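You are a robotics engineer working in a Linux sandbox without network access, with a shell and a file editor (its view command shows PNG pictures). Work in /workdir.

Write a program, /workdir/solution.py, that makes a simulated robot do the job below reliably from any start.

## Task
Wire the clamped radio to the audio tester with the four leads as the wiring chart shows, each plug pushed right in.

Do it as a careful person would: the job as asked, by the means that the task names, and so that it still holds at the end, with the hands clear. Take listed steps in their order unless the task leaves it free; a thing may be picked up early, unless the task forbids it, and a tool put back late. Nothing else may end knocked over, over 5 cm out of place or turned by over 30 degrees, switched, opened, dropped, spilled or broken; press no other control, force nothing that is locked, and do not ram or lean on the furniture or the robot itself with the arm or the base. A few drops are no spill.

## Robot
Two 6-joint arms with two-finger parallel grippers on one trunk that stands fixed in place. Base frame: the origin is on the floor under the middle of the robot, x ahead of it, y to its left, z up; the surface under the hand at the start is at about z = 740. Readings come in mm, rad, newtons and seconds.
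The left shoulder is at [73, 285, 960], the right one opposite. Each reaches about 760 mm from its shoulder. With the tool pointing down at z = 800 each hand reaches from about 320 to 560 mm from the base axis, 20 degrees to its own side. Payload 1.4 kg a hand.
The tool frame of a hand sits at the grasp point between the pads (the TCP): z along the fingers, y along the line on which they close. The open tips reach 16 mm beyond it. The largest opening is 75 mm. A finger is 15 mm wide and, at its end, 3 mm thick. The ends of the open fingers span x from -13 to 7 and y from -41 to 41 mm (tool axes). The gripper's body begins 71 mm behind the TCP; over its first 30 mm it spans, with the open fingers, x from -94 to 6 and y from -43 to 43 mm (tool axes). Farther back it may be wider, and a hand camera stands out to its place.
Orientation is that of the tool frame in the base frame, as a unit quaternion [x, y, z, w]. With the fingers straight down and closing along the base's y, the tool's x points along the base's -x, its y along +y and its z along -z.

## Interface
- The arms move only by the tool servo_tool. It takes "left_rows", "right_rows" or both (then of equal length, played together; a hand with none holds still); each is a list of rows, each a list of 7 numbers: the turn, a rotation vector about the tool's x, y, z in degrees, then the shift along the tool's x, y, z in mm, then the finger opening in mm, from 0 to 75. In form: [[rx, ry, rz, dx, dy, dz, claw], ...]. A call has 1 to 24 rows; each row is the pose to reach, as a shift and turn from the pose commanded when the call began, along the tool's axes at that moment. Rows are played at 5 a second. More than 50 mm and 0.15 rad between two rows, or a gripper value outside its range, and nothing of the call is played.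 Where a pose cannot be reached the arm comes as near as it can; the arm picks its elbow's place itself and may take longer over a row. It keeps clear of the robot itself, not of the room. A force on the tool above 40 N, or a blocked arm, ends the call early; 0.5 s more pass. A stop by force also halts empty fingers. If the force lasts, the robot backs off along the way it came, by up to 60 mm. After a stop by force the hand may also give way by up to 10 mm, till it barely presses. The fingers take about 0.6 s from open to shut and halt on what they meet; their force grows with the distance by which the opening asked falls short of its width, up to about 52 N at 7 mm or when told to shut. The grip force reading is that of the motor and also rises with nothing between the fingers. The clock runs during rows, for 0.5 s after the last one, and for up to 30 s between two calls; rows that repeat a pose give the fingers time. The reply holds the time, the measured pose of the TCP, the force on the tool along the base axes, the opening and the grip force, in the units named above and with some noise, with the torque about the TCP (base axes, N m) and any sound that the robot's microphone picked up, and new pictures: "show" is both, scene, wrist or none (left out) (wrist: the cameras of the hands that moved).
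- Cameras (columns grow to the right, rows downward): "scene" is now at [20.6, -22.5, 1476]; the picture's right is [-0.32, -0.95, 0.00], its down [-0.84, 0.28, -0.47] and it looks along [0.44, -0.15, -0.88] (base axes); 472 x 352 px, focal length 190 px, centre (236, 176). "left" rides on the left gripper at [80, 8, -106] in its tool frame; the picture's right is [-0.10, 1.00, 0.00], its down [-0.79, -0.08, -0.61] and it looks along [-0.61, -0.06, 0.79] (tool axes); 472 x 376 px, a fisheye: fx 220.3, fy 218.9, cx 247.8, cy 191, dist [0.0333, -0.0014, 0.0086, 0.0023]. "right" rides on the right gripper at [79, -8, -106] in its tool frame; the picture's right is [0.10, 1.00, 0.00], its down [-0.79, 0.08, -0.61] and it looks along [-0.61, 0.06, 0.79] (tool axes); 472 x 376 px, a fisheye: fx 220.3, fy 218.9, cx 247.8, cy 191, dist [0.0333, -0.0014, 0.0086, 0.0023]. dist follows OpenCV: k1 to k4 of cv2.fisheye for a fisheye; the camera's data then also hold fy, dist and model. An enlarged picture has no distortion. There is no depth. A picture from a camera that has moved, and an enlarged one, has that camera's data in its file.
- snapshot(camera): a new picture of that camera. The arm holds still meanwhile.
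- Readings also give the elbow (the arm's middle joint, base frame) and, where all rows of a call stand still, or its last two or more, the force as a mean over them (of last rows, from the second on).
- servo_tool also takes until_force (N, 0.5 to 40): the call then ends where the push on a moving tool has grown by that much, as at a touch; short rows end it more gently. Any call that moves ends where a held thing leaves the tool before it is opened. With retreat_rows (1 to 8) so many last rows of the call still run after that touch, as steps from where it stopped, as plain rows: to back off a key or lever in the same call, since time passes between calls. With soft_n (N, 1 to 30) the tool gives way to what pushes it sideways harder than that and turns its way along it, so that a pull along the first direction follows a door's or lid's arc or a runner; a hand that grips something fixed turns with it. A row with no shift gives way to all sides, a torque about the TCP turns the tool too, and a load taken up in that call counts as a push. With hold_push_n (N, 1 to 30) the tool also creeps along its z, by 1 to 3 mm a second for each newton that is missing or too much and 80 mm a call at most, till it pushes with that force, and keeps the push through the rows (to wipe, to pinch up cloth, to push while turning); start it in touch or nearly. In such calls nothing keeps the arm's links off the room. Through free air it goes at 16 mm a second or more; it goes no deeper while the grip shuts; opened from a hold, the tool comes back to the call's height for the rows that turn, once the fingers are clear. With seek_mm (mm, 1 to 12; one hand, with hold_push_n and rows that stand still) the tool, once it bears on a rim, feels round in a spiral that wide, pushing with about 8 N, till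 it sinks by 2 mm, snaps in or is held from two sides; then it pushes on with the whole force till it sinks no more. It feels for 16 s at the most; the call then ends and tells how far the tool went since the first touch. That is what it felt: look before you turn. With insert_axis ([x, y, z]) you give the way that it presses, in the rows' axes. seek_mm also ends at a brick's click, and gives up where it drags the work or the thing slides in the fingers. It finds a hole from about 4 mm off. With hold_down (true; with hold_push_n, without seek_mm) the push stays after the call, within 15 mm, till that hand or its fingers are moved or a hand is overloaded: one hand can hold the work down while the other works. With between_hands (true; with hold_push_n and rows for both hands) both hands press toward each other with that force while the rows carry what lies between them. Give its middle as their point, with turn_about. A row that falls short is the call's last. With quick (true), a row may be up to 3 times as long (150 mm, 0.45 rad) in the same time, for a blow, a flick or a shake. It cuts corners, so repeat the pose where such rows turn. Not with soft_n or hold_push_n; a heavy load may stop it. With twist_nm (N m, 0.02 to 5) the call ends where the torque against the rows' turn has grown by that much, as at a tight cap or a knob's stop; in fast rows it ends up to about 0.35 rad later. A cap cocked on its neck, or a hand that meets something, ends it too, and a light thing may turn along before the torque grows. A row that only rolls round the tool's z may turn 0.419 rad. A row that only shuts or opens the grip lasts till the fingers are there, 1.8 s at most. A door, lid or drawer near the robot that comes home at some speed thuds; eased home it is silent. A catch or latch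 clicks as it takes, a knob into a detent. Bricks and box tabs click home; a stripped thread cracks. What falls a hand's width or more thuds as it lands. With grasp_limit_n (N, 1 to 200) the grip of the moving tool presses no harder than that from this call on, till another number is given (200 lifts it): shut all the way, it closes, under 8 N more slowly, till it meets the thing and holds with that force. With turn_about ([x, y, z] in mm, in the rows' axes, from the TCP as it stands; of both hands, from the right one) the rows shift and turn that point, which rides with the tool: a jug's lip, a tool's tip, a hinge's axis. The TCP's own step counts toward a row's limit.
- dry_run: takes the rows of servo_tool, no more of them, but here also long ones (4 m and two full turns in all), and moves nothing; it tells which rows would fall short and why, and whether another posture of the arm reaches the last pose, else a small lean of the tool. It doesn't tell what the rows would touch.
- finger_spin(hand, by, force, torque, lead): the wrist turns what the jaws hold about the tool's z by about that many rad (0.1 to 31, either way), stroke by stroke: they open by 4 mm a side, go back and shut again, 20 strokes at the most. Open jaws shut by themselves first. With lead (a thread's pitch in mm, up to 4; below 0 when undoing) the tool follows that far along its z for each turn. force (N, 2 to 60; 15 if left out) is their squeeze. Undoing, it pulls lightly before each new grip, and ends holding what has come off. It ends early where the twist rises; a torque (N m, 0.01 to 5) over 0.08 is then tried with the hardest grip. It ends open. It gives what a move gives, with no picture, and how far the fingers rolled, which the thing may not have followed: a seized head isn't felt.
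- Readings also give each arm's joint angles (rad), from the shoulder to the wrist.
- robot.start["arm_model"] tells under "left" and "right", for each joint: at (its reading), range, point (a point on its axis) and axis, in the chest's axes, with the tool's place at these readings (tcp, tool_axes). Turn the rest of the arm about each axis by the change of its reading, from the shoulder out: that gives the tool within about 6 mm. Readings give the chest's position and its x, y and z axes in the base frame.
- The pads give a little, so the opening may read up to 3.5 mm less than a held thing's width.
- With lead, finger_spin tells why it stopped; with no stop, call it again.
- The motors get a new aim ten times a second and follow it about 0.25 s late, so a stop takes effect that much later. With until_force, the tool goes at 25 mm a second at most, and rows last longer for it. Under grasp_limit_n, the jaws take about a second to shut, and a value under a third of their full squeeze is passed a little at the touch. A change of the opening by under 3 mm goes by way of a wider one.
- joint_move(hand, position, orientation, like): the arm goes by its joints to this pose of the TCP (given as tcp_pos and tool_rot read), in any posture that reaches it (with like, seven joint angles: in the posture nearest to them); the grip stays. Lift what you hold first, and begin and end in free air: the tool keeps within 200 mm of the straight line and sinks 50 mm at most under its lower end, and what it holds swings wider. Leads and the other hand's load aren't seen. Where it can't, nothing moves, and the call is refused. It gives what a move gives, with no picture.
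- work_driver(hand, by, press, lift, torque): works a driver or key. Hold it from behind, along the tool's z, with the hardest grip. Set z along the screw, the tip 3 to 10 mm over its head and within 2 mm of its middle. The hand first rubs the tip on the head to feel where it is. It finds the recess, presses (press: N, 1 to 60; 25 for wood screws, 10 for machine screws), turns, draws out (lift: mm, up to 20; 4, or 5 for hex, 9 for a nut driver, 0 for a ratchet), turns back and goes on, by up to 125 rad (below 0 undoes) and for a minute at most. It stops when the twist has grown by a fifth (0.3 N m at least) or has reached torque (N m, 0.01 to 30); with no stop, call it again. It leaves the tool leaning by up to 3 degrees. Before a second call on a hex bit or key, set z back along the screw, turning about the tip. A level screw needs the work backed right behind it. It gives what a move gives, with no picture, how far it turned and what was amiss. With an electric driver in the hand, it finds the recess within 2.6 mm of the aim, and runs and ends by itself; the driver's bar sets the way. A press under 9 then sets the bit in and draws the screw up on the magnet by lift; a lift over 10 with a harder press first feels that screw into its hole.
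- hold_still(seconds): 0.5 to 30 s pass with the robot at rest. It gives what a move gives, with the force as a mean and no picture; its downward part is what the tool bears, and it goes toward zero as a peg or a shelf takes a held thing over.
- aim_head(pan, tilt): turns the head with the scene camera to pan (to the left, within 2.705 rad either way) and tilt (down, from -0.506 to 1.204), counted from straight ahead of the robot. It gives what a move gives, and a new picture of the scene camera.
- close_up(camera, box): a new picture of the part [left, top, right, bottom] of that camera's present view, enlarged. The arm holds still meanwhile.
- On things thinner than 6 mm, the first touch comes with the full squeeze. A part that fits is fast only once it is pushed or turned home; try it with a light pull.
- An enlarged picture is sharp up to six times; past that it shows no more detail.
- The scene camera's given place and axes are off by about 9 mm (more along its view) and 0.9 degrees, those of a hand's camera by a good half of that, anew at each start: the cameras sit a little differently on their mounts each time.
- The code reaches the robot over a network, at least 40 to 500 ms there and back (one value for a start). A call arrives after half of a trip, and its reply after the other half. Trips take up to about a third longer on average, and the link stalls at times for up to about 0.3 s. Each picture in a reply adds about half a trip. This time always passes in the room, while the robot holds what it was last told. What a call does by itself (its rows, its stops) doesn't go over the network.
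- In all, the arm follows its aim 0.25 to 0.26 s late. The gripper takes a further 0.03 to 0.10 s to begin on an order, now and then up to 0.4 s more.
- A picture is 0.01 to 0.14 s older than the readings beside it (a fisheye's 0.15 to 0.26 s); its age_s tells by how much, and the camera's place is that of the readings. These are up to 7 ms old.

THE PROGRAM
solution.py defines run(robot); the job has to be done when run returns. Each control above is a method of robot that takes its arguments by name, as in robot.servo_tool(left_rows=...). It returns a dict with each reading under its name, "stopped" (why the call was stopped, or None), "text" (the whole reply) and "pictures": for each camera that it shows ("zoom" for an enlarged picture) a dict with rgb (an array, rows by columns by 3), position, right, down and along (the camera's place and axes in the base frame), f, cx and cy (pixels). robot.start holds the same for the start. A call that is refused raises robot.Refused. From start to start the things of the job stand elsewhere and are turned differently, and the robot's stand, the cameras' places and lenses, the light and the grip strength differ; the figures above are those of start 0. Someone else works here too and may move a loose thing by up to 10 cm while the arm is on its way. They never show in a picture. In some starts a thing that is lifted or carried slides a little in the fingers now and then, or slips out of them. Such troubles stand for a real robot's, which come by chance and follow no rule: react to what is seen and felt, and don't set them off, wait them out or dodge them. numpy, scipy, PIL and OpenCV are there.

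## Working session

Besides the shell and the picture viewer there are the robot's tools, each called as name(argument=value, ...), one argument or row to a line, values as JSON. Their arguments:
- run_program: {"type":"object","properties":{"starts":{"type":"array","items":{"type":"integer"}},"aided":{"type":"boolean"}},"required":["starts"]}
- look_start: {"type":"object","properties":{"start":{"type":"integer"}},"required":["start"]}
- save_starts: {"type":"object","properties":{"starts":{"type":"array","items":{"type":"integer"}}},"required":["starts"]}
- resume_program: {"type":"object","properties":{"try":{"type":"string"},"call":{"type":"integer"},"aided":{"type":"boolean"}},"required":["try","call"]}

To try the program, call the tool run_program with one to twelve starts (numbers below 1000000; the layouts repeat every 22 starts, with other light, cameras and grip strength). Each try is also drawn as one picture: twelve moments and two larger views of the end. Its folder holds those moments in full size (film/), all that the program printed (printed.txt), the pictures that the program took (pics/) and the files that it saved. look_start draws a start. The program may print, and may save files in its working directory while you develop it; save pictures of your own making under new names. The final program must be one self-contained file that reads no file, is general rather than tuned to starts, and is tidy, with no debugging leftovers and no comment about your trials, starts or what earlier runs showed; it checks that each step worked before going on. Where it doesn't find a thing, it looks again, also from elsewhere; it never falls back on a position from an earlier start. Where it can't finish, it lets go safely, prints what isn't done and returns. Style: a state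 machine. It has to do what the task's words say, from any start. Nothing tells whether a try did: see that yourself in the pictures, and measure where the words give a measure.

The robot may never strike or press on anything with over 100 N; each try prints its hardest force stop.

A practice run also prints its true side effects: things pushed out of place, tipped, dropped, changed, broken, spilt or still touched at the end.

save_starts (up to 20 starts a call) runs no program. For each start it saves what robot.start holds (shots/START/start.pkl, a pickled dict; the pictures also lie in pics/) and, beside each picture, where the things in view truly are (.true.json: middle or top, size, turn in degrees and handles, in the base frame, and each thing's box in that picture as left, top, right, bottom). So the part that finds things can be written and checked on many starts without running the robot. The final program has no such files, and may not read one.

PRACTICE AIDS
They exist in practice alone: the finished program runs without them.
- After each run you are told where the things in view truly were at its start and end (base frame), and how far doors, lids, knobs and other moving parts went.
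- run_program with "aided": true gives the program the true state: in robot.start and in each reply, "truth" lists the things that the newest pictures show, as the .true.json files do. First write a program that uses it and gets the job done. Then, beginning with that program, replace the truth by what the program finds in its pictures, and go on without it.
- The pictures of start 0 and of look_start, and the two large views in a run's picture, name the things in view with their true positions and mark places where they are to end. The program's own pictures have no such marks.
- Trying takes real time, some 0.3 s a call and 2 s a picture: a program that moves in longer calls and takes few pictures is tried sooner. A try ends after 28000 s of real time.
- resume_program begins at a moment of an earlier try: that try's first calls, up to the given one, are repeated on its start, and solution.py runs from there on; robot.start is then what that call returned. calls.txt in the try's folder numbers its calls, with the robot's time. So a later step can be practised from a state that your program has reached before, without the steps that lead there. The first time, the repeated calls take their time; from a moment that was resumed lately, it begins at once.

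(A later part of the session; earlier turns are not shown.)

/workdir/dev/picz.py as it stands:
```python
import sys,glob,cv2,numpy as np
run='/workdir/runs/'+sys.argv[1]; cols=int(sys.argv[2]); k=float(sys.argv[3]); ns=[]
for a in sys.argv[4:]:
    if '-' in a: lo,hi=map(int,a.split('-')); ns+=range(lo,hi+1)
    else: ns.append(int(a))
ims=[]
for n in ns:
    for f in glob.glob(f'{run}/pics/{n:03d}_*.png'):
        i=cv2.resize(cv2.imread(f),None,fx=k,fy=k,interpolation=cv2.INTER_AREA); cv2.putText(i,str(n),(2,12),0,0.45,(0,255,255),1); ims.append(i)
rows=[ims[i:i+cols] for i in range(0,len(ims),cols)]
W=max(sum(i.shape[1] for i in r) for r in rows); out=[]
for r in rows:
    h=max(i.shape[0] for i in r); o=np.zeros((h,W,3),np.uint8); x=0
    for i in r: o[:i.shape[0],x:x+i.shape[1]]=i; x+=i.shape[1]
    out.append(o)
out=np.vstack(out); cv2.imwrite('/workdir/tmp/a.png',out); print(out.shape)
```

View /workdir/tmp/a.png

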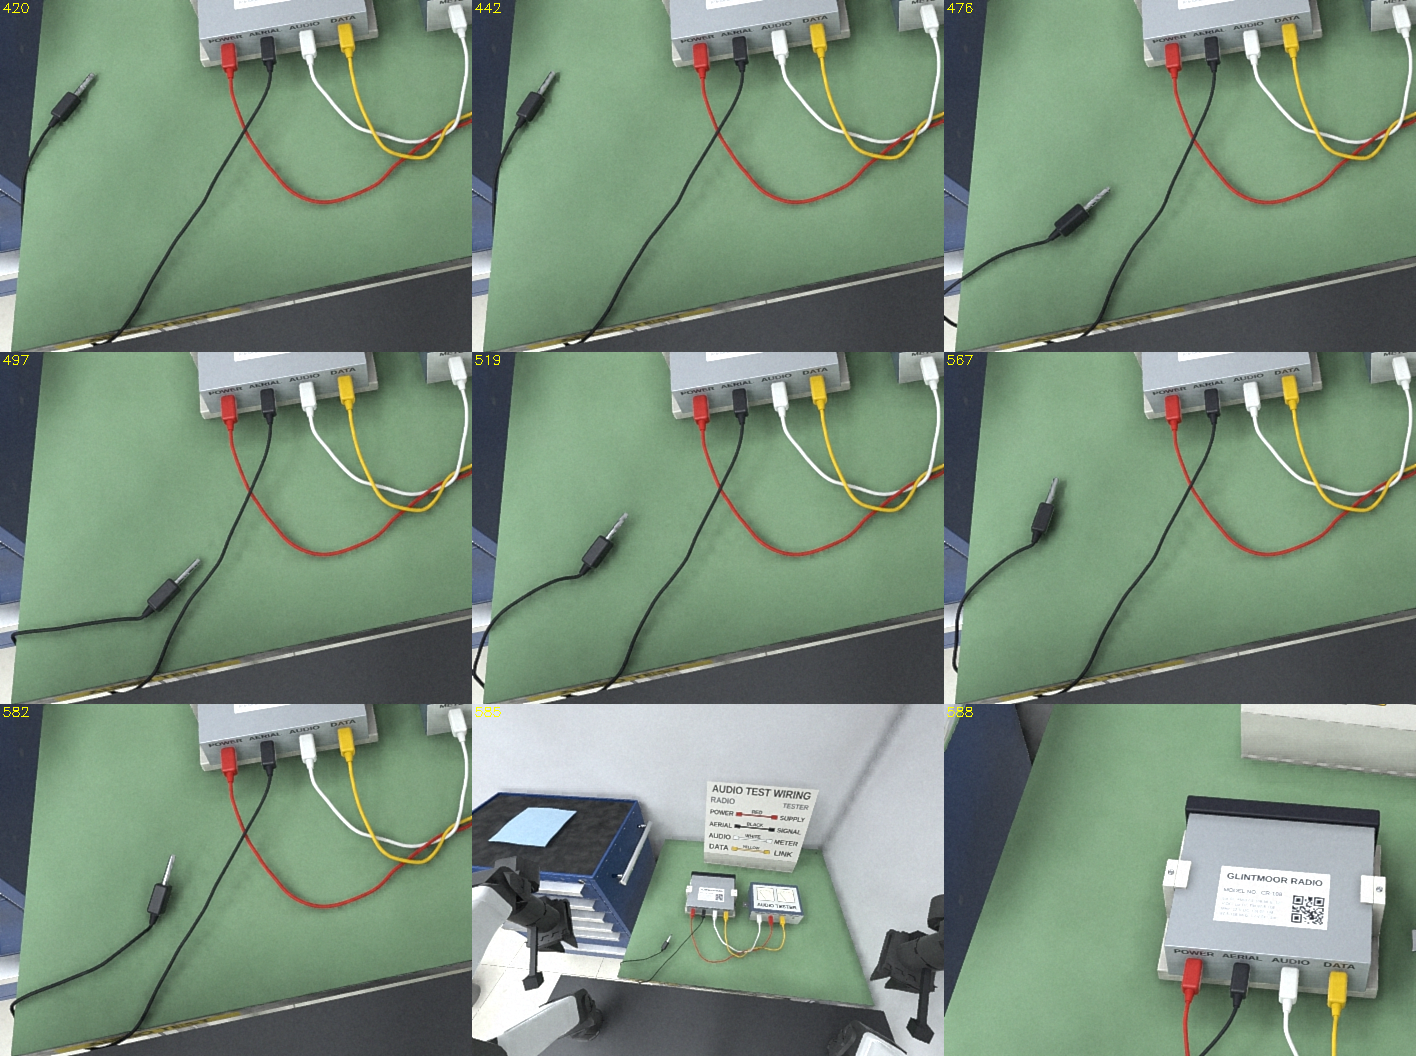

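```bash
cd /workdir && grep -n "def relay" -A95 solution.py | sed -n 1,170p
```

```text
1381:    def relay_spot(self, colour, name, plug, giver, hold, pushing):
1382-        """A free place on the mat where an arm can lay a plug down for one of the pushing holds, or None."""
1383-        room, socket = self.layout.room(None), self.work.socket(colour, name)[:3, 3]
1384-        takers = [arm for arm in self.arms if pushing[arm]]
1385-        points = [point for point in self.places(colour, name, plug) if norm((point - giver.pivots[0])[:2]) < 600
1386-                  and any(norm((point - arm.pivots[0])[:2]) < 590 for arm in takers)]
1387-        spots = [level_pose(point, yaw) for point in points for yaw in (0, 0.6, -0.6, 1.3, -1.3)]
1388-        costs = [self.unhandiness(T, room) + 0.3 * abs(heading(T)) + norm(T[:3, 3] - socket) / 400 for T in spots]
1389-        best, least = None, np.inf
1390-        for k in np.argsort(costs)[:300]:
1391-            tool = spots[k] @ hold.pose
1392-            if costs[k] < least and self.can_lay(giver, tool):
1393-                for arm in takers:
1394-                    beyond = shifted(spots[k], 25 * unit((tool[:3, 3] - arm.pivots[0]) * [1, 1, 0]))
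1395-                    for cost, _ in islice(self.holds(arm, beyond, pushing[arm][:12]), 1):
1396-                        best, least = (spots[k], costs[k] + cost) if costs[k] + cost < least else (best, least)
1397-        return best
1398-
1399-    def tug(self, colour, name, points, along, others, cost=2.0):
1400-        """A pull at a strand of cable that draws its plug forward, or None.
1401-
1402-        `along` counts from the end that leads to the plug; `others` is where the lead's other plug is, if known."""
1403-        if not len(points):
1404-            return None
1405-        anchor, end = self.work.anchor(colour), points[along.argmin()]
1406-        room, crowd = self.layout.room(colour), self.layout.at(self.layout.crowd(colour), points)
1407-        costs = np.abs(along - 75) / 150 + 8 * ramp(self.layout.at(room, points), 36, 8) ** 2
1408-        free = (along > 30) & (along < 400) & (crowd < 1.35 * np.median(crowd))
1409-        tethers = np.full(len(points), np.inf)
1410-        if anchor is not None:
1411-            free &= norm(points - anchor, axis=1) > 85
1412-            tethers = np.maximum(norm(points - anchor, axis=1), 0.8 * (along.max() - along))
1413-        best, least = None, np.inf
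1414-        for k in sorted(np.nonzero(free)[0][::2], key=lambda k: costs[k]):
1415-            for arm in self.arms if costs[k] < least else []:
1416-                pinches = sorted(self.pinches(arm, cable_pose(points, points[k])), key=lambda option: option[0])
1417-                for grip, pinch in pinches[:1]:
1418-                    for rest, pull in self.pulls(pinch, end, along[k], room, others, tethers[k]):
1419-                        if costs[k] + grip + rest < least and self.can_pull(arm, pinch, pull):
1420-                            best, least = Tug(cost, colour, name, arm, pinch, pull), costs[k] + grip + rest
1421-        return best
1422-
1423-    def pinches(self, arm, cable):
1424-        """The tool's poses in which an arm can pinch a cable, with their costs."""
1425-        outward = (cable[:3, 3] - arm.pivots[0])[:2]
1426-        about = np.pi * (cable[:2, 0] @ outward < 0)
1427-        for askew, lean in product((0, 0.4, -0.4, 0.8, -0.8), (0.0, 0.25)):
1428-            pinch = cable @ pose([0, 0, 8.5], turn([0, 0, about + askew]) @ leaning(lean))
1429-            clearance = min(self.work.clearance(arm, pinch, PINCH_OPEN), 12)
1430-            if (norm(outward) < 620 and clearance > 1 and arm.reaches(pinch, shifted(pinch, [0, 0, 90]))
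1431-                    and arm.unsteadiness(pinch) < 0.5):
1432-                yield 1.5 * abs(askew) + lean + (12 - clearance) / 10 + self.work.awkwardness(arm, pinch), pinch
1433-
1434-    def pulls(self, pinch, end, trailing, room, others, tether):
1435-        """Shifts of a pinched cable, within `tether` of its other end, with their costs, the least first.
1436-
1437-        The fingers should not cross another lead, and the trailing end should come to lie well and by itself."""
1438-        options = []
1439-        for angle, length in product(np.radians(np.arange(0, 360, 20)), (70, 110, 150, 200)):
1440-            pull = length * np.array([np.cos(angle), np.sin(angle), 0])
1441-            path, tail = np.linspace(0, 1, 11)[:, None] * pull + pinch[:3, 3] * [1, 1, 0], end * [1, 1, 0]
1442-            slack = max(norm(tail - path[0]), 0.9 * trailing)
1443-            for hand in path:
1444-                tail = hand + unit(tail - hand) * min(slack, norm(tail - hand))
1445-            rest = level_pose(tail + [0, 0, PLUG_Z], np.arctan2(*(tail - hand)[1::-1]))
1446-            if (norm((tail - end)[:2]) > 32 + trailing / 7 and self.work.bench.inside(hand) > 30
1447-                    and all(norm((hand - other)[:2]) < tether for other in others)):
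1448-                crossing = ramp(self.layout.at(room, path[2:]).min(), 32, 12)
1449-                crowding = sum(ramp(norm((tail - other)[:2]), 95, 35) for other in others)
1450-                options.append((self.unhandiness(rest, room) + length / 300 + 4 * (crossing + crowding), pull))
1451-        return sorted(options, key=lambda option: option[0])[:25]
1452-
1453-    def can_pull(self, arm, pinch, pull):
1454-        stops = [shifted(pinch, pull * share) for share in (0.25, 0.5, 0.75, 1)]
1455-        return all(self.work.clearance(arm, T, PINCH_OPEN) > 1 for T in stops) and arm.reaches(*stops[1::2])
1456-
1457-
1458-def cable_pose(points, near):
1459-    """A level pose on the cable that these points cover, next to `near` and with x along the cable."""
1460-    points = points[norm(points - points[norm(points - near, axis=1).argmin()], axis=1) < 14]
1461-    way = np.linalg.svd(points - points.mean(0), full_matrices=False)[2][0]
1462-    return level_pose([*points.mean(0)[:2], PLUG_Z], np.arctan2(way[1], way[0]))
1463-
1464-
1465-# ---------------------------------------------------------------- the state machine
1466-
1467-class State(Enum):
1468-    SURVEY = auto()
1469-    LEARN = auto()
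1470-    READ_CHART = auto()
1471-    CHOOSE = auto()
1472-    LOOK_AGAIN = auto()
1473-    INSPECT = auto()
1474-    RETAKE = auto()
1475-    TUG = auto()
1476-    APPROACH = auto()
--
1905:    def relay(self):
1906-        self.lay_down(self.job.arm, self.job.spot)
1907-        self.work.fumbles[self.end] = 0
1908-        return State.CHOOSE
1909-
1910-    def carry(self):
1911-        """Brings the plug before its socket and finds both."""
1912-        self.measure_grip()
1913-        self.work.fumbles[self.end], self.snaps, self.regripped = 0, self.job.arm.heard["snap"], False
1914-        self.find_panel(PIN_LENGTH[self.job.colour] + 32)
1915-        return State.LINE_UP
1916-
1917-    def line_up(self):
1918-        """Nears the socket in steps, each corrected by a picture, till the tip is just before the hole.
1919-
1920-        It comes down close to the panel, to get crossing cables under the plug; after a miss it sweeps them lower."""
1921-        arm, aside = self.job.arm, self.aside
1922-        heights = (self.miss[2], -12) if self.work.misses[self.end] else (self.miss[2],)
1923-        arm.go(*(self.tool_at(-13, (0, up)) for up in heights), self.tool_at(-13, aside), stride=6)
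1924-        for step in range(7):
1925-            if not self.sight() and not self.sight(24):
1926-                raise Interrupted("the panel was lost from view")
1927-            if step == 6 or 2 < -self.miss[0] < 10 and norm(self.miss[1:] - aside) < 2:
1928-                break
1929-            arm.go(arm.leading(self.tool_at(-6, aside)), stride=5)
1930-        if norm(self.miss[1:] - aside) > 7 or self.miss[0] < -22:
1931-            raise Interrupted("something holds the plug back")
1932-        return State.ENTER
1933-
1934-    def enter(self):
1935-        """Sets the pin into the hole with a light push."""
1936-        arm, depth = self.job.arm, max(4, PIN_LENGTH[self.job.colour] - 16)
1937-        aim = arm.leading(self.tool_at(depth, self.aside))
1938-        arm.play(through(arm.aim, aim, stride=3) + through(aim, self.pushing(aim, 3.5), stride=10))
1939-        self.sight()
1940-        off = min(norm(self.miss[1:]), norm(self.miss[1:] - self.aside))
1941-        landed = self.miss[0] > depth - 8 and off < 2.8 + depth / 15
1942-        return State.PUSH if landed or self.snapped else State.BACK_OFF
1943-
1944-    def press(self, force, dip):
1945-        """Pushes the plug toward home in one swell of force, its nose tipped by `dip` against the way it tends to bind.
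1946-
1947-        The peak is kept short, or the arm would count as blocked. Tells whether the force ebbed without a stop."""
1948-        arm, colour = self.job.arm, self.job.colour
1949-        home = self.tool_at(max(PIN_LENGTH[colour], self.miss[0]))
1950-        tipped = home @ self.grip @ pose(rotation=turn([0, -dip if colour == "black" else dip, 0])) @ inv(self.grip)
1951-        *swell, top = [self.pushing(tipped, level) for level in (4.5, 9, 13.5, 18, force)]
1952-        return arm.strain(through(arm.aim, *swell, stride=30) + through(swell[-1], top, top, swell[-1], stride=145)
1953-                          + through(swell[-1], swell[1], home, stride=48))
1954-
1955-    def push(self):
1956-        """Pushes, harder each time, till the plug snaps in."""
1957-        for force, dip in self.PRESSES[self.regripped]:
1958-            self.press(force, dip)
1959-            seen = self.sight()
1960-            if self.snapped:
1961-                self.work.seated[self.end] = self.job
1962-                self.effort = force, min(dip, 0.03)
1963-                return State.SEAT
1964-            if seen and (self.miss[0] < 3 or norm(self.miss[1:]) > 3 + self.miss[0] / 7):
1965-                return State.BACK_OFF
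1966-            if self.cramped:
1967-                break
1968-        stays = self.miss[0] > 0.56 * PIN_LENGTH[self.job.colour]
1969-        return State.REGRIP if stays and not self.regripped else State.BACK_OFF
1970-
1971-    def regrip(self):
1972-        """Lets the plug settle in its socket and grips it anew."""
1973-        arm = self.job.arm
1974-        arm.play(straight(arm.aim, arm.tool))
1975-        arm.grip(OPEN)
1976-        self.grip_in_socket(self.miss[0])
1977-        return State.PUSH
```

```bash
cd /workdir && python3 dev/picz.py 055_start1015 5 0.6 460-466 486-490 505-508 589-602
```

```text
(566, 1415, 3)
```

View /workdir/tmp/a.png

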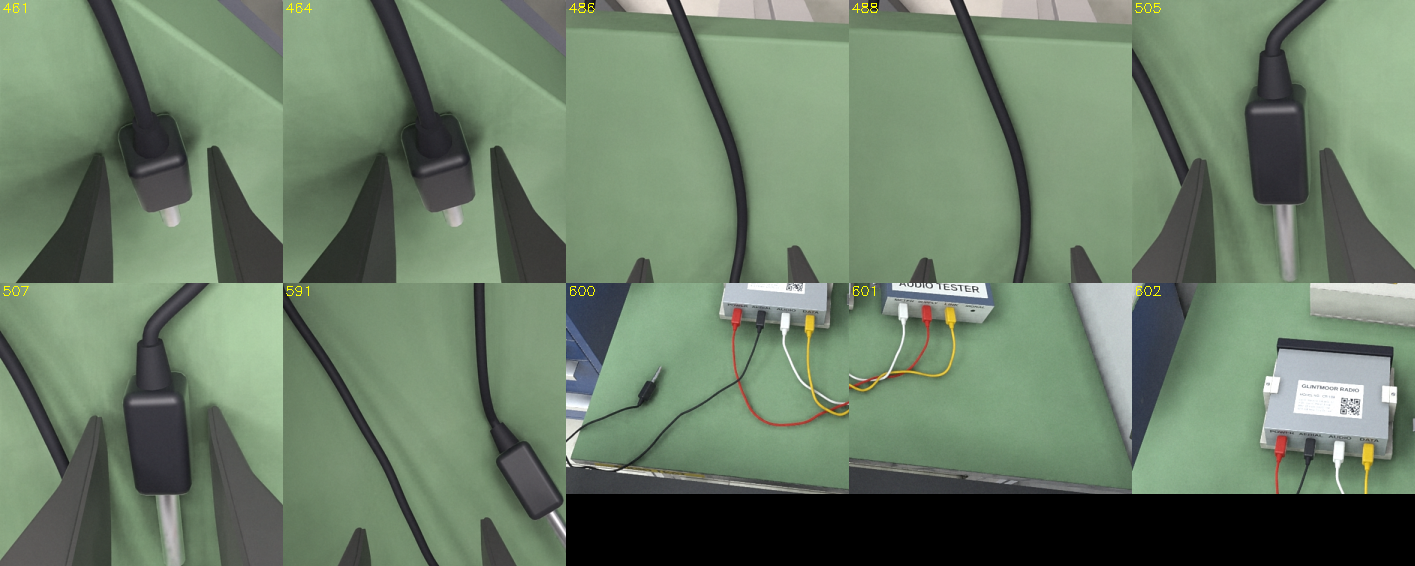

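run_program(
  starts=[1024,1025,1026,1027,1028,1029,1030,1031,1032,1033,1034,1035],
)

```text
start 1024: the program ran to its end; ended at 511 s after 358 calls; force stops 0; side effects: none; picture: runs/056_start1024/film.png
truly, at the start (base frame, mm): black lead middle [402.0, 15.0, 742.0]; black plug middle [546.0, 121.0, 747.0], turned -63.0 degrees; black plug middle [572.0, 67.0, 747.0], turned -63.0 degrees; red lead middle [369.0, -277.0, 743.0]; red plug middle [308.0, -30.0, 747.0], turned 14.0 degrees; red plug middle [430.0, -524.0, 747.0], turned -166.0 degrees; yellow lead middle [483.0, -291.0, 744.0]; yellow plug middle [472.0, -75.0, 747.0], turned 1.0 degrees; yellow plug middle [482.0, -507.0, 747.0], turned 180.0 degrees; white lead middle [475.0, -372.0, 743.0]; white plug middle [434.0, -205.0, 747.0], turned 13.0 degrees; white plug middle [518.0, -538.0, 747.0], turned -163.0 degrees
truly, at the end (base frame, mm): black lead middle [378.0, -257.0, 762.0]; black plug middle [497.0, -89.0, 786.0], turned -90.0 degrees; black plug middle [497.0, -423.0, 786.0], turned -90.0 degrees; red lead middle [388.0, -218.0, 755.0]; red plug middle [486.0, -47.0, 785.0], turned -90.0 degrees; red plug middle [487.0, -339.0, 785.0], turned -90.0 degrees; yellow lead middle [389.0, -282.0, 756.0]; yellow plug middle [489.0, -173.0, 786.0], turned -89.0 degrees; yellow plug middle [488.0, -381.0, 786.0], turned -90.0 degrees; white lead middle [416.0, -221.0, 762.0]; white plug middle [489.0, -131.0, 786.0], turned -90.0 degrees; white plug middle [489.0, -297.0, 786.0], turned -90.0 degrees

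start 1025: the program ran to its end; ended at 619 s after 426 calls; force stops 0; side effects: none; picture: runs/056_start1025/film.png
truly, at the start (base frame, mm): black lead middle [449.0, 306.0, 742.0]; black plug middle [626.0, 284.0, 747.0], turned -107.0 degrees; black plug middle [608.0, 227.0, 747.0], turned -107.0 degrees; red lead middle [314.0, -44.0, 743.0]; red plug middle [318.0, 211.0, 747.0], turned -1.0 degrees; red plug middle [309.0, -299.0, 747.0], turned 179.0 degrees; yellow lead middle [433.0, -128.0, 743.0]; yellow plug middle [385.0, 83.0, 747.0], turned 13.0 degrees; yellow plug middle [481.0, -340.0, 747.0], turned -167.0 degrees; white lead middle [455.0, -53.0, 743.0]; white plug middle [465.0, 119.0, 747.0], turned -3.0 degrees; white plug middle [445.0, -225.0, 748.0], turned 176.0 degrees
truly, at the end (base frame, mm): black lead middle [375.0, -53.0, 767.0]; black plug middle [497.0, 111.0, 786.0], turned -90.0 degrees; black plug middle [497.0, -223.0, 786.0], turned 28.0 degrees; red lead middle [373.0, 10.0, 758.0]; red plug middle [487.0, 153.0, 785.0], turned -90.0 degrees; red plug middle [486.0, -139.0, 785.0], turned -90.0 degrees; yellow lead middle [385.0, -75.0, 760.0]; yellow plug middle [488.0, 27.0, 785.0], turned -90.0 degrees; yellow plug middle [489.0, -181.0, 786.0], turned -90.0 degrees; white lead middle [404.0, -12.0, 767.0]; white plug middle [489.0, 69.0, 786.0], turned -90.0 degrees; white plug middle [489.0, -97.0, 786.0], turned -90.0 degrees

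start 1026: the program ran to its end; ended at 679 s after 437 calls; force stops 0; side effects: none; picture: runs/056_start1026/film.png
truly, at the start (base frame, mm): black lead middle [537.0, 188.0, 742.0]; black plug middle [681.0, 160.0, 747.0], turned -83.0 degrees; red lead middle [290.0, -167.0, 743.0]; red plug middle [271.0, 86.0, 747.0], turned 4.0 degrees; red plug middle [308.0, -419.0, 747.0], turned -175.0 degrees; yellow lead middle [319.0, -56.0, 743.0]; yellow plug middle [364.0, 155.0, 747.0], turned -13.0 degrees; yellow plug middle [268.0, -265.0, 747.0], turned 169.0 degrees; white lead middle [416.0, -22.0, 743.0]; white plug middle [414.0, 150.0, 747.0], turned 1.0 degrees; white plug middle [418.0, -194.0, 747.0], turned -179.0 degrees; wiring chart middle [703.0, -184.0, 913.0], turned -96.0 degrees
truly, at the end (base frame, mm): black lead middle [348.0, -96.0, 774.0]; black plug middle [447.0, 61.0, 786.0], turned -90.0 degrees; black plug middle [447.0, -273.0, 786.0], turned -90.0 degrees; red lead middle [336.0, -60.0, 760.0]; red plug middle [436.0, 103.0, 785.0], turned -90.0 degrees; red plug middle [436.0, -189.0, 785.0], turned -90.0 degrees; yellow lead middle [336.0, -120.0, 760.0]; yellow plug middle [439.0, -23.0, 786.0], turned -90.0 degrees; yellow plug middle [439.0, -231.0, 786.0], turned -90.0 degrees; white lead middle [356.0, -62.0, 764.0]; white plug middle [439.0, 19.0, 786.0], turned -90.0 degrees; white plug middle [439.0, -147.0, 786.0], turned -90.0 degrees

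start 1027: the program ran to its end; ended at 926 s after 511 calls; force stops 0; side effects: none; picture: runs/056_start1027/film.png
truly, at the start (base frame, mm): black lead middle [453.0, 332.0, 725.0]; black plug middle [621.0, 282.0, 748.0], turned -117.0 degrees; black plug middle [593.0, 228.0, 747.0], turned -117.0 degrees; red lead middle [397.0, -93.0, 743.0]; red plug middle [390.0, 161.0, 747.0], turned 2.0 degrees; red plug middle [405.0, -348.0, 747.0], turned -178.0 degrees; yellow lead middle [271.0, -192.0, 743.0]; yellow plug middle [314.0, 21.0, 747.0], turned -11.0 degrees; yellow plug middle [228.0, -405.0, 747.0], turned 169.0 degrees; white lead middle [319.0, -128.0, 743.0]; white plug middle [358.0, 39.0, 747.0], turned -17.0 degrees; white plug middle [302.0, -299.0, 747.0], turned 180.0 degrees; wiring chart middle [697.0, -206.0, 913.0], turned -103.0 degrees; top tool cabinet drawer middle [557.0, 750.0, 872.0], slid to 0.0 (shut 0.0, open 375.0)
truly, at the end (base frame, mm): black lead middle [296.0, -102.0, 757.0]; black plug middle [447.0, 61.0, 786.0], turned -90.0 degrees; black plug middle [447.0, -273.0, 786.0], turned -90.0 degrees; red lead middle [329.0, -25.0, 758.0]; red plug middle [436.0, 103.0, 785.0], turned -90.0 degrees; red plug middle [436.0, -189.0, 785.0], turned -90.0 degrees; yellow lead middle [335.0, -125.0, 760.0]; yellow plug middle [439.0, -23.0, 786.0], turned -90.0 degrees; yellow plug middle [439.0, -231.0, 786.0], turned -90.0 degrees; white lead middle [356.0, -68.0, 763.0]; white plug middle [439.0, 19.0, 785.0], turned -90.0 degrees; white plug middle [439.0, -147.0, 786.0], turned -90.0 degrees
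truly, parts that move: top tool cabinet drawer slides from 0 (shut) to 375 (open) mm: 0 at the start, 0 to 0 on the way, 0 at the end
APPROACH: the plug is not seen from close by
APPROACH: the plug is not seen from close by
APPROACH: the plug is not seen from close by
APPROACH: the plug is not seen from close by

start 1028: the program ran to its end; ended at 649 s after 379 calls; force stops 0; side effects: none; picture: runs/056_start1028/film.png
truly, at the start (base frame, mm): black lead middle [500.0, 170.0, 742.0]; black plug middle [676.0, 146.0, 747.0], turned -107.0 degrees; black plug middle [658.0, 89.0, 747.0], turned -107.0 degrees; red lead middle [355.0, -212.0, 743.0]; red plug middle [349.0, 33.0, 747.0], turned 22.0 degrees; red plug middle [324.0, -463.0, 747.0], turned -177.0 degrees; yellow lead middle [382.0, -253.0, 744.0]; yellow plug middle [306.0, -55.0, 747.0], turned 20.0 degrees; yellow plug middle [405.0, -459.0, 747.0], turned -174.0 degrees; white lead middle [455.0, -296.0, 743.0]; white plug middle [427.0, -127.0, 747.0], turned 9.0 degrees; white plug middle [483.0, -466.0, 747.0], turned -171.0 degrees
truly, at the end (base frame, mm): black lead middle [378.0, -207.0, 764.0]; black plug middle [497.0, -39.0, 786.0], turned -90.0 degrees; black plug middle [497.0, -373.0, 786.0], turned -90.0 degrees; red lead middle [375.0, -147.0, 758.0]; red plug middle [487.0, 3.0, 786.0], turned -90.0 degrees; red plug middle [486.0, -289.0, 785.0], turned -90.0 degrees; yellow lead middle [386.0, -222.0, 760.0]; yellow plug middle [489.0, -123.0, 786.0], turned -90.0 degrees; yellow plug middle [489.0, -331.0, 786.0], turned -90.0 degrees; white lead middle [406.0, -162.0, 764.0]; white plug middle [489.0, -247.0, 786.0], turned -90.0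 degrees
TUG: no cable is between the fingers

start 1029: the program ran to its end; ended at 520 s after 340 calls; force stops 0; side effects: none; picture: runs/056_start1029/film.png
truly, at the start (base frame, mm): black lead middle [440.0, 272.0, 732.0]; black plug middle [604.0, 206.0, 747.0], turned -122.0 degrees; black plug middle [572.0, 155.0, 747.0], turned -122.0 degrees; red lead middle [379.0, -131.0, 743.0]; red plug middle [388.0, 122.0, 747.0], turned 0.0 degrees; red plug middle [374.0, -385.0, 747.0], turned 177.0 degrees; yellow lead middle [380.0, -103.0, 743.0]; yellow plug middle [343.0, 110.0, 747.0], turned 9.0 degrees; yellow plug middle [416.0, -316.0, 747.0], turned -171.0 degrees; white lead middle [363.0, -212.0, 744.0]; white plug middle [396.0, -44.0, 748.0], turned -14.0 degrees; white plug middle [339.0, -382.0, 747.0], turned 171.0 degrees; top tool cabinet drawer middle [557.0, 700.0, 872.0], slid to 0.0 (shut 0.0, open 375.0); wiring chart middle [722.0, -73.0, 913.0], turned -85.0 degrees; second tool cabinet drawer middle [557.0, 700.0, 779.0], slid to 0.0 (shut 0.0, open 375.0)
truly, at the end (base frame, mm): black lead middle [333.0, -157.0, 766.0]; black plug middle [447.0, -323.0, 786.0], turned -90.0 degrees; red lead middle [328.0, -95.0, 756.0]; red plug middle [437.0, 53.0, 786.0], turned -1.0 degrees; red plug middle [436.0, -239.0, 785.0], turned -90.0 degrees; yellow lead middle [338.0, -162.0, 760.0]; yellow plug middle [439.0, -73.0, 786.0], turned -90.0 degrees; yellow plug middle [439.0, -281.0, 786.0], turned -90.0 degrees; white lead middle [356.0, -111.0, 763.0]; white plug middle [439.0, -31.0, 786.0], turned -90.0 degrees; white plug middle [439.0, -197.0, 786.0], turned -90.0 degrees
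truly, parts that move: top tool cabinet drawer slides from 0 (shut) to 375 (open) mm: 0 at the start, 0 to 0 on the way, 0 at the end; second tool cabinet drawer slides from 0 (shut) to 375 (open) mm: 0 at the start, 0 to 0 on the way, 0 at the end

start 1030: the program ran to its end; ended at 534 s after 341 calls; force stops 0; side effects: none; picture: runs/056_start1030/film.png
truly, at the start (base frame, mm): black lead middle [312.0, 15.0, 742.0]; black plug middle [480.0, 74.0, 747.0], turned -80.0 degrees; black plug middle [490.0, 15.0, 747.0], turned -80.0 degrees; red lead middle [298.0, -233.0, 743.0]; red plug middle [282.0, 21.0, 747.0], turned 4.0 degrees; red plug middle [314.0, -488.0, 747.0], turned -176.0 degrees; yellow lead middle [386.0, -280.0, 743.0]; yellow plug middle [373.0, -63.0, 747.0], turned 4.0 degrees; yellow plug middle [400.0, -497.0, 747.0], turned -176.0 degrees; white lead middle [438.0, -232.0, 743.0]; white plug middle [413.0, -61.0, 747.0], turned 8.0 degrees; white plug middle [463.0, -402.0, 747.0], turned -172.0 degrees
truly, at the end (base frame, mm): black lead middle [378.0, -257.0, 764.0]; black plug middle [497.0, -89.0, 786.0], turned -90.0 degrees; black plug middle [497.0, -423.0, 786.0], turned -90.0 degrees; red lead middle [374.0, -191.0, 758.0]; red plug middle [486.0, -47.0, 785.0], turned -90.0 degrees; red plug middle [487.0, -339.0, 786.0], turned -90.0 degrees; yellow lead middle [385.0, -274.0, 759.0]; yellow plug middle [489.0, -173.0, 785.0], turned -90.0 degrees; yellow plug middle [489.0, -381.0, 786.0], turned -90.0 degrees; white lead middle [406.0, -210.0, 764.0]; white plug middle [489.0, -131.0, 785.0], turned -90.0 degrees; white plug middle [489.0, -297.0, 786.0], turned -90.0 degrees

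start 1031: the program ran to its end; ended at 621 s after 350 calls; force stops 0; side effects: none; picture: runs/056_start1031/film.png
truly, at the start (base frame, mm): black lead middle [342.0, 251.0, 739.0]; black plug middle [511.0, 197.0, 747.0], turned -117.0 degrees; black plug middle [484.0, 144.0, 747.0], turned -117.0 degrees; red lead middle [467.0, -223.0, 743.0]; red plug middle [479.0, 31.0, 747.0], turned -3.0 degrees; red plug middle [455.0, -478.0, 747.0], turned 177.0 degrees; yellow lead middle [355.0, -125.0, 743.0]; yellow plug middle [320.0, 90.0, 747.0], turned 9.0 degrees; yellow plug middle [390.0, -339.0, 747.0], turned -171.0 degrees; white lead middle [402.0, -263.0, 743.0]; white plug middle [400.0, -91.0, 747.0], turned 1.0 degrees; white plug middle [403.0, -435.0, 747.0], turned -179.0 degrees
truly, at the end (base frame, mm): black lead middle [378.0, -155.0, 763.0]; black plug middle [497.0, 11.0, 786.0], turned -90.0 degrees; black plug middle [497.0, -323.0, 786.0], turned -90.0 degrees; red lead middle [382.0, -76.0, 757.0]; red plug middle [487.0, 53.0, 786.0], turned -90.0 degrees; red plug middle [486.0, -239.0, 785.0], turned -91.0 degrees; yellow lead middle [385.0, -171.0, 759.0]; yellow plug middle [489.0, -73.0, 785.0], turned -90.0 degrees; yellow plug middle [489.0, -281.0, 786.0], turned -90.0 degrees; white lead middle [406.0, -113.0, 762.0]; white plug middle [489.0, -31.0, 786.0], turned -90.0 degrees; white plug middle [489.0, -197.0, 786.0], turned -90.0 degrees
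TUG: no cable is between the fingers

start 1032: the program ran to its end; ended at 928 s after 603 calls; force stops 0; side effects: none; picture: runs/056_start1032/film.png
truly, at the start (base frame, mm): black lead middle [366.0, 297.0, 741.0]; black plug middle [535.0, 240.0, 747.0], turned -118.0 degrees; black plug middle [506.0, 187.0, 747.0], turned -118.0 degrees; red lead middle [422.0, -190.0, 744.0]; red plug middle [470.0, 56.0, 747.0], turned -5.0 degrees; red plug middle [381.0, -439.0, 747.0], turned 169.0 degrees; yellow lead middle [400.0, -134.0, 743.0]; yellow plug middle [380.0, 82.0, 747.0], turned 5.0 degrees; yellow plug middle [419.0, -350.0, 748.0], turned -175.0 degrees; white lead middle [438.0, -74.0, 743.0]; white plug middle [431.0, 95.0, 747.0], turned -5.0 degrees; white plug middle [449.0, -244.0, 747.0], turned 176.0 degrees; wiring chart middle [764.0, -125.0, 913.0], turned -89.0 degrees
truly, at the end (base frame, mm): black lead middle [390.0, -108.0, 773.0]; black plug middle [497.0, 61.0, 786.0], turned -90.0 degrees; black plug middle [497.0, -273.0, 786.0], turned -90.0 degrees; red lead middle [400.0, -57.0, 766.0]; red plug middle [486.0, 103.0, 785.0], turned -90.0 degrees; red plug middle [487.0, -189.0, 785.0], turned -90.0 degrees; yellow lead middle [386.0, -123.0, 760.0]; yellow plug middle [489.0, -23.0, 786.0], turned -90.0 degrees; yellow plug middle [489.0, -231.0, 786.0], turned -90.0 degrees; white lead middle [407.0, -64.0, 762.0]; white plug middle [489.0, 19.0, 786.0], turned -90.0 degrees; white plug middle [489.0, -147.0, 786.0], turned -90.0 degrees
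GRASP: the fingers do not get down to the plug

start 1033: the program ran to its end; ended at 733 s after 467 calls; force stops 0; side effects: none; picture: runs/056_start1033/film.png
truly, at the start (base frame, mm): black lead middle [463.0, 184.0, 742.0]; black plug middle [638.0, 151.0, 747.0], turned -110.0 degrees; black plug middle [617.0, 95.0, 747.0], turned -110.0 degrees; red lead middle [338.0, -186.0, 743.0]; red plug middle [334.0, 68.0, 747.0], turned 1.0 degrees; red plug middle [341.0, -441.0, 747.0], turned -179.0 degrees; yellow lead middle [381.0, -212.0, 743.0]; yellow plug middle [366.0, 4.0, 747.0], turned 4.0 degrees; yellow plug middle [395.0, -429.0, 747.0], turned -176.0 degrees; white lead middle [460.0, -259.0, 743.0]; white plug middle [447.0, -88.0, 747.0], turned 4.0 degrees; white plug middle [473.0, -431.0, 747.0], turned -176.0 degrees
truly, at the end (base frame, mm): black lead middle [382.0, -208.0, 765.0]; black plug middle [497.0, -39.0, 786.0], turned -90.0 degrees; black plug middle [497.0, -373.0, 786.0], turned -90.0 degrees; red lead middle [374.0, -141.0, 758.0]; red plug middle [487.0, 3.0, 786.0], turned -90.0 degrees; red plug middle [486.0, -289.0, 785.0], turned -90.0 degrees; yellow lead middle [386.0, -222.0, 759.0]; yellow plug middle [489.0, -123.0, 786.0], turned -90.0 degrees; yellow plug middle [489.0, -331.0, 786.0], turned -90.0 degrees; white lead middle [406.0, -161.0, 764.0]; white plug middle [489.0, -81.0, 785.0], turned -90.0 degrees; white plug middle [489.0, -247.0, 786.0], turned -90.0 degrees
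TUG: no cable is between the fingers
TUG: no cable is between the fingers

start 1034: the program ran to its end; ended at 690 s after 398 calls; force stops 0; side effects: none; picture: runs/056_start1034/film.png
truly, at the start (base frame, mm): black lead middle [378.0, 121.0, 742.0]; black plug middle [531.0, 155.0, 747.0], turned -63.0 degrees; black plug middle [558.0, 101.0, 747.0], turned -63.0 degrees; red lead middle [271.0, -294.0, 743.0]; red plug middle [245.0, -41.0, 747.0], turned 6.0 degrees; red plug middle [296.0, -548.0, 747.0], turned -175.0 degrees; yellow lead middle [312.0, -227.0, 743.0]; yellow plug middle [330.0, -17.0, 747.0], turned -20.0 degrees; yellow plug middle [317.0, -441.0, 747.0], turned 178.0 degrees; white lead middle [298.0, -240.0, 745.0]; white plug middle [364.0, -83.0, 747.0], turned -12.0 degrees; white plug middle [256.0, -405.0, 747.0], turned 179.0 degrees; top tool cabinet drawer middle [557.0, 650.0, 872.0], slid to 0.0 (shut 0.0, open 375.0); second tool cabinet drawer middle [557.0, 650.0, 779.0], slid to 0.0 (shut 0.0, open 375.0)
truly, at the end (base frame, mm): black lead middle [328.0, -204.0, 765.0]; black plug middle [447.0, -39.0, 786.0], turned -90.0 degrees; black plug middle [447.0, -373.0, 786.0], turned -90.0 degrees; red lead middle [330.0, -151.0, 763.0]; red plug middle [437.0, 3.0, 786.0], turned -74.0 degrees; red plug middle [436.0, -289.0, 785.0], turned -90.0 degrees; yellow lead middle [337.0, -218.0, 759.0]; yellow plug middle [439.0, -123.0, 786.0], turned -90.0 degrees; yellow plug middle [439.0, -331.0, 786.0], turned -90.0 degrees; white lead middle [359.0, -153.0, 763.0]; white plug middle [439.0, -81.0, 786.0], turned -90.0 degrees; white plug middle [439.0, -247.0, 786.0], turned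 -90.0 degrees
truly, parts that move: top tool cabinet drawer slides from 0 (shut) to 375 (open) mm: 0 at the start, 0 to 0 on the way, 0 at the end; second tool cabinet drawer slides from 0 (shut) to 375 (open) mm: 0 at the start, 0 to 0 on the way, 0 at the end
BACK_OFF: the plug does not go in

start 1035: the program ran to its end; ended at 571 s after 348 calls; force stops 0; side effects: none; picture: runs/056_start1035/film.png
truly, at the start (base frame, mm): black lead middle [288.0, 316.0, 736.0]; black plug middle [457.0, 263.0, 747.0], turned -117.0 degrees; black plug middle [430.0, 210.0, 747.0], turned -117.0 degrees; red lead middle [314.0, -145.0, 743.0]; red plug middle [280.0, 108.0, 747.0], turned 8.0 degrees; red plug middle [348.0, -397.0, 747.0], turned -172.0 degrees; yellow lead middle [342.0, -91.0, 743.0]; yellow plug middle [327.0, 125.0, 747.0], turned 2.0 degrees; yellow plug middle [349.0, -307.0, 747.0], turned 176.0 degrees; white lead middle [405.0, -38.0, 743.0]; white plug middle [402.0, 134.0, 747.0], turned 1.0 degrees; white plug middle [407.0, -210.0, 747.0], turned -179.0 degrees; wiring chart middle [746.0, -132.0, 913.0], turned -106.0 degrees
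truly, at the end (base frame, mm): black lead middle [336.0, -105.0, 769.0]; black plug middle [447.0, 61.0, 786.0], turned -90.0 degrees; black plug middle [447.0, -273.0, 786.0], turned -90.0 degrees; red lead middle [326.0, -49.0, 758.0]; red plug middle [437.0, 103.0, 786.0], turned -90.0 degrees; red plug middle [436.0, -189.0, 785.0], turned -90.0 degrees; yellow lead middle [336.0, -121.0, 759.0]; yellow plug middle [439.0, -23.0, 786.0], turned -90.0 degrees; yellow plug middle [439.0, -231.0, 786.0], turned -90.0 degrees; white lead middle [356.0, -60.0, 764.0]; white plug middle [439.0, 19.0, 786.0], turned -90.0 degrees; white plug middle [439.0, -147.0, 786.0], turned -90.0 degrees
```

```bash
cd /workdir && cat dev/lastz.py | head -20; python3 dev/lastz.py 056_start1028 8 4 0.75 && cp tmp/a.png tmp/b1028.png; python3 dev/lastz.py 056_start1029 8 4 0.75 && cp tmp/a.png tmp/b1029.png
```

```text
import sys,glob,cv2,numpy as np
run='/workdir/runs/'+sys.argv[1]; n=int(sys.argv[2]); cols=int(sys.argv[3]); k=float(sys.argv[4])
fs=sorted(glob.glob(run+'/pics/*.png'))[-n:]
print([f.split('/')[-1] for f in fs])
ims=[cv2.resize(cv2.imread(f),None,fx=k,fy=k,interpolation=cv2.INTER_CUBIC) for f in fs]
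rows=[ims[i:i+cols] for i in range(0,len(ims),cols)]
W=max(sum(i.shape[1] for i in r) for r in rows); out=[]
for r in rows:
    h=max(i.shape[0] for i in r); o=np.zeros((h,W,3),np.uint8); x=0
    for i in r: o[:i.shape[0],x:x+i.shape[1]]=i; x+=i.shape[1]
    out.append(o)
out=np.vstack(out); cv2.imwrite('/workdir/tmp/'+(sys.argv[5] if len(sys.argv)>5 else 'a')+'.png',out); print(out.shape)
['414_zoom.png', '415_zoom.png', '416_zoom.png', '417_zoom.png', '418_zoom.png', '419_zoom.png', '420_zoom.png', '421_zoom.png']
(528, 1416, 3)
['371_zoom.png', '372_zoom.png', '373_zoom.png', '374_zoom.png', '375_zoom.png', '376_zoom.png', '377_zoom.png', '378_zoom.png']
(528, 1416, 3)
```

View /workdir/tmp/b1028.png

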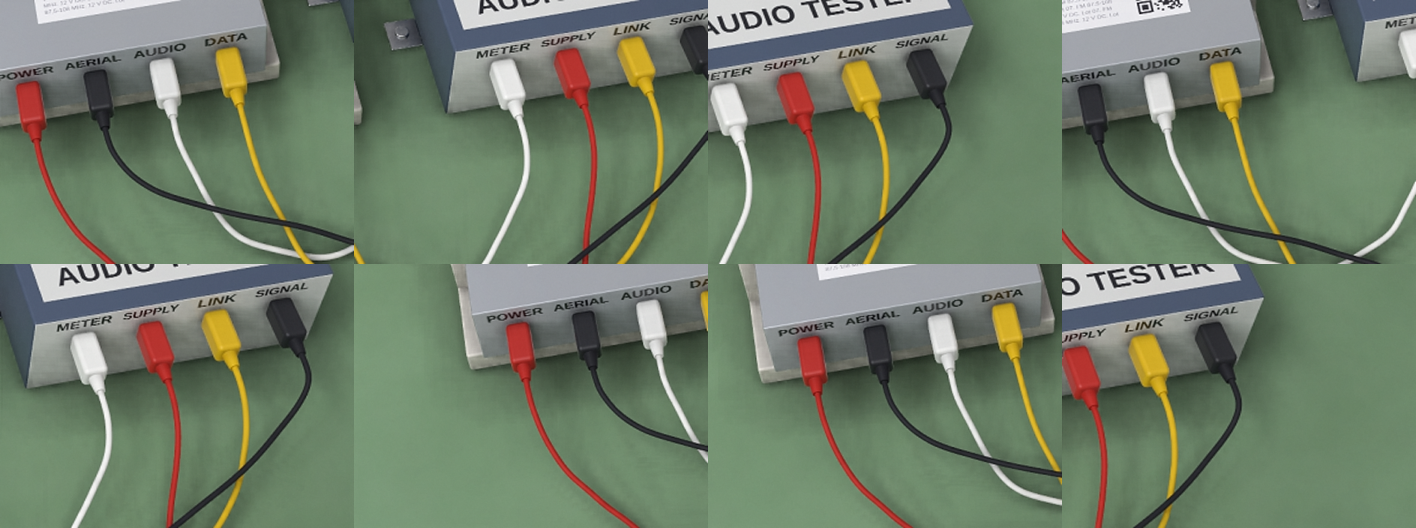

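View /workdir/tmp/b1029.png

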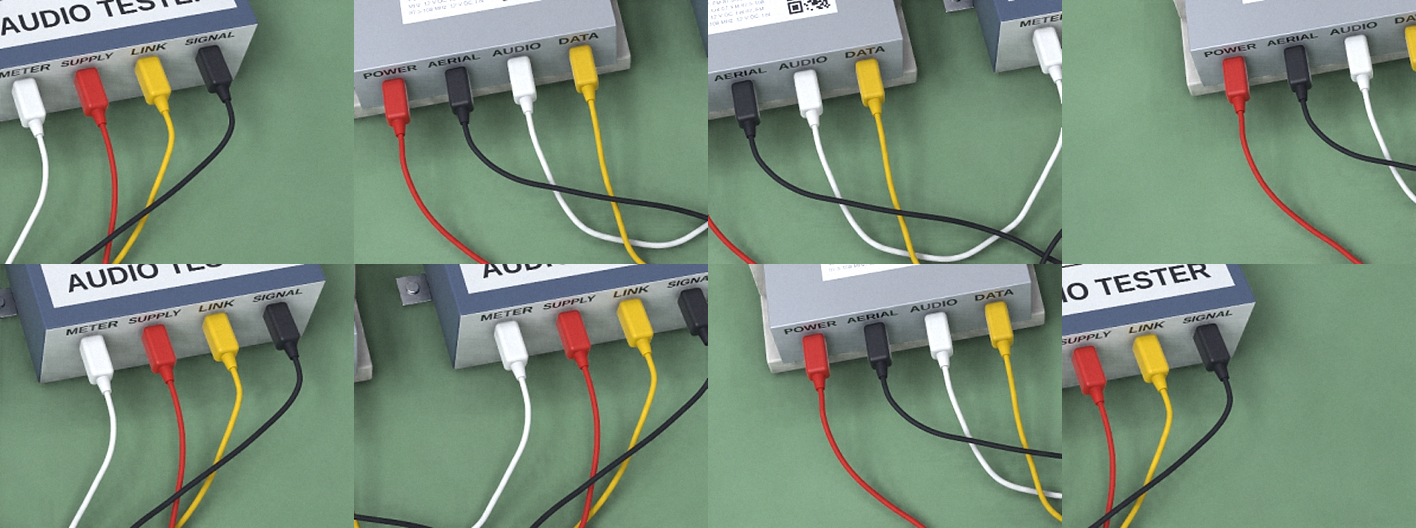

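View /workdir/runs/056_start1027/film.png

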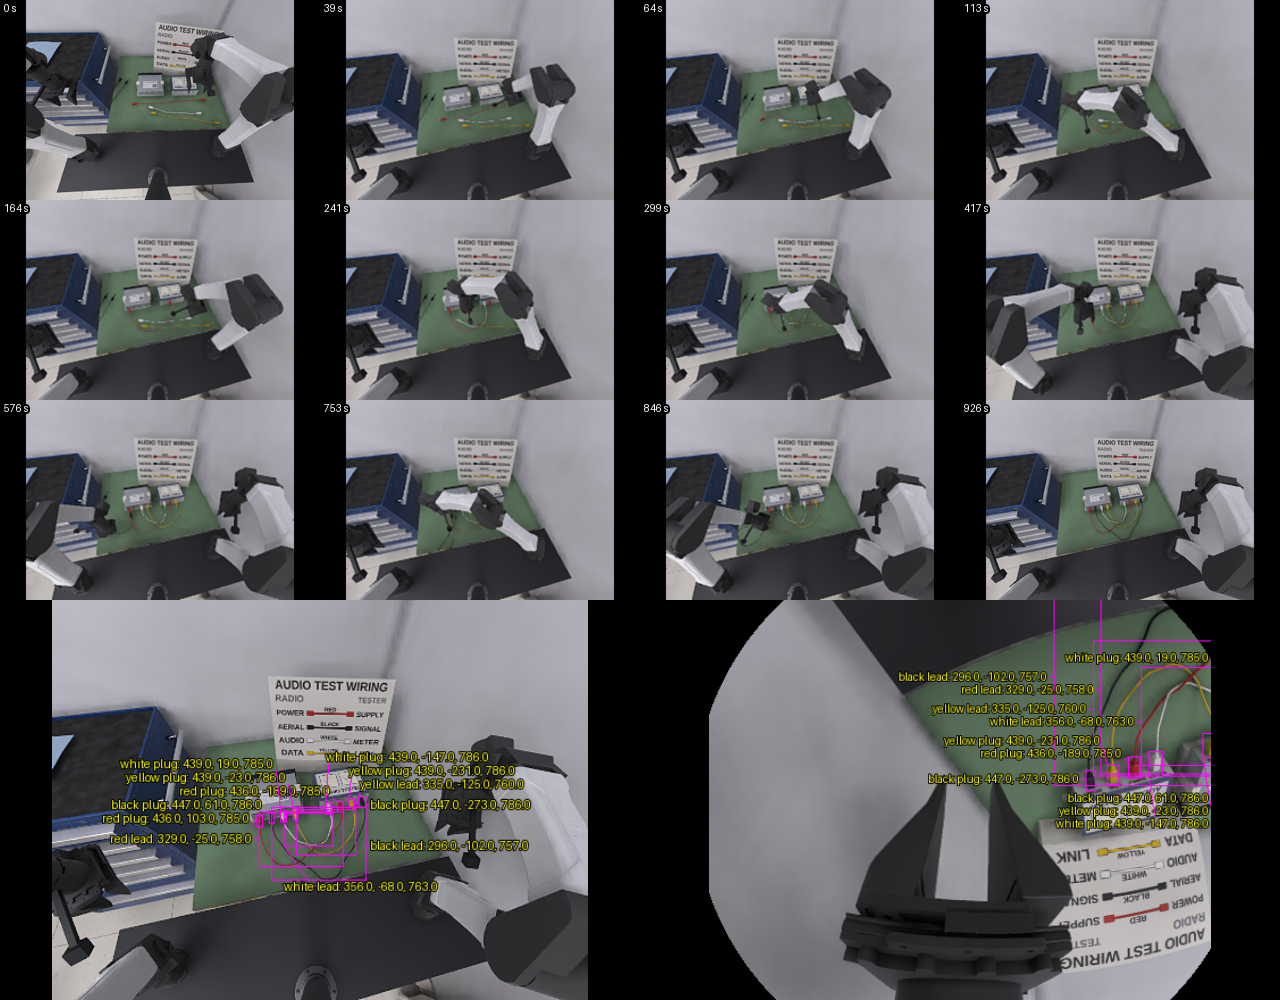

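```bash
cd /workdir && md5sum solution.py && python3 -m py_compile solution.py && echo compiles; grep -nE "open\(|pickle|np\.load|imread|imwrite|truth|import " solution.py | head -30; grep -niE "start ?[0-9]|trial|earlier run|debug|TODO" solution.py | head; grep -c "print(" solution.py; grep -l "Not done" runs/05[56]_*/printed.txt
```

```text
f43742fcc776ab1868d6bb07834ae70f  solution.py
compiles
7:import re
8:from collections import Counter
9:from dataclasses import dataclass, replace
10:from enum import Enum, auto
11:from itertools import combinations, islice, product
13:import cv2
14:import numpy as np
15:from numpy.linalg import inv, norm
16:from scipy.optimize import linear_sum_assignment
17:from scipy.spatial.transform import Rotation
709:    def best(self, trials, least):
710:        """The best pose from these trials, each the arguments of a fit, or None. A later one must be clearly better."""
712:        for trial in trials:
713:            T, fitness = self.fit(*trial)
720:        """Trials for a lying plug: as far off as guessed, then nearer (a stretched arm sags), then up on one edge."""
4
```

```bash
cd /workdir && for d in runs/05[56]_*; do n=$(grep -c . $d/printed.txt); [ "$n" -gt 0 ] && echo "$(basename $d): $(sort $d/printed.txt | cut -c1-60 | uniq -c | tr -s ' ' | tr '\n' ';')"; done; ls -d runs/05[56]_* | wc -l
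```

```text
055_start1014:  1 GRASP: the fingers do not get down to the plug;
055_start1015:  1 APPROACH: the plug is not seen from close by; 1 BACK_OFF: the plug is stuck half way; 2 GRASP: the fingers did not shut on the plug alone; 1 RECOVER: the plug is stuck half way; 1 RELAY: stopped in row 11 (left hand): the force on the tool ; 1 RELAY: stopped in row 12 (left hand): the force on the tool ; 1 RELAY: stopped in row 7 (left hand): the force on the tool p; 2 TUG: no cable is between the fingers;
055_start1016:  1 BACK_OFF: the plug does not go in; 2 TUG: no cable is between the fingers;
055_start1020:  1 GRASP: the fingers do not get down to the plug;
055_start1023:  1 TUG: no cable is between the fingers;
056_start1027:  4 APPROACH: the plug is not seen from close by;
056_start1028:  1 TUG: no cable is between the fingers;
056_start1031:  1 TUG: no cable is between the fingers;
056_start1032:  1 GRASP: the fingers do not get down to the plug;
056_start1033:  2 TUG: no cable is between the fingers;
056_start1034:  1 BACK_OFF: the plug does not go in;
24
```

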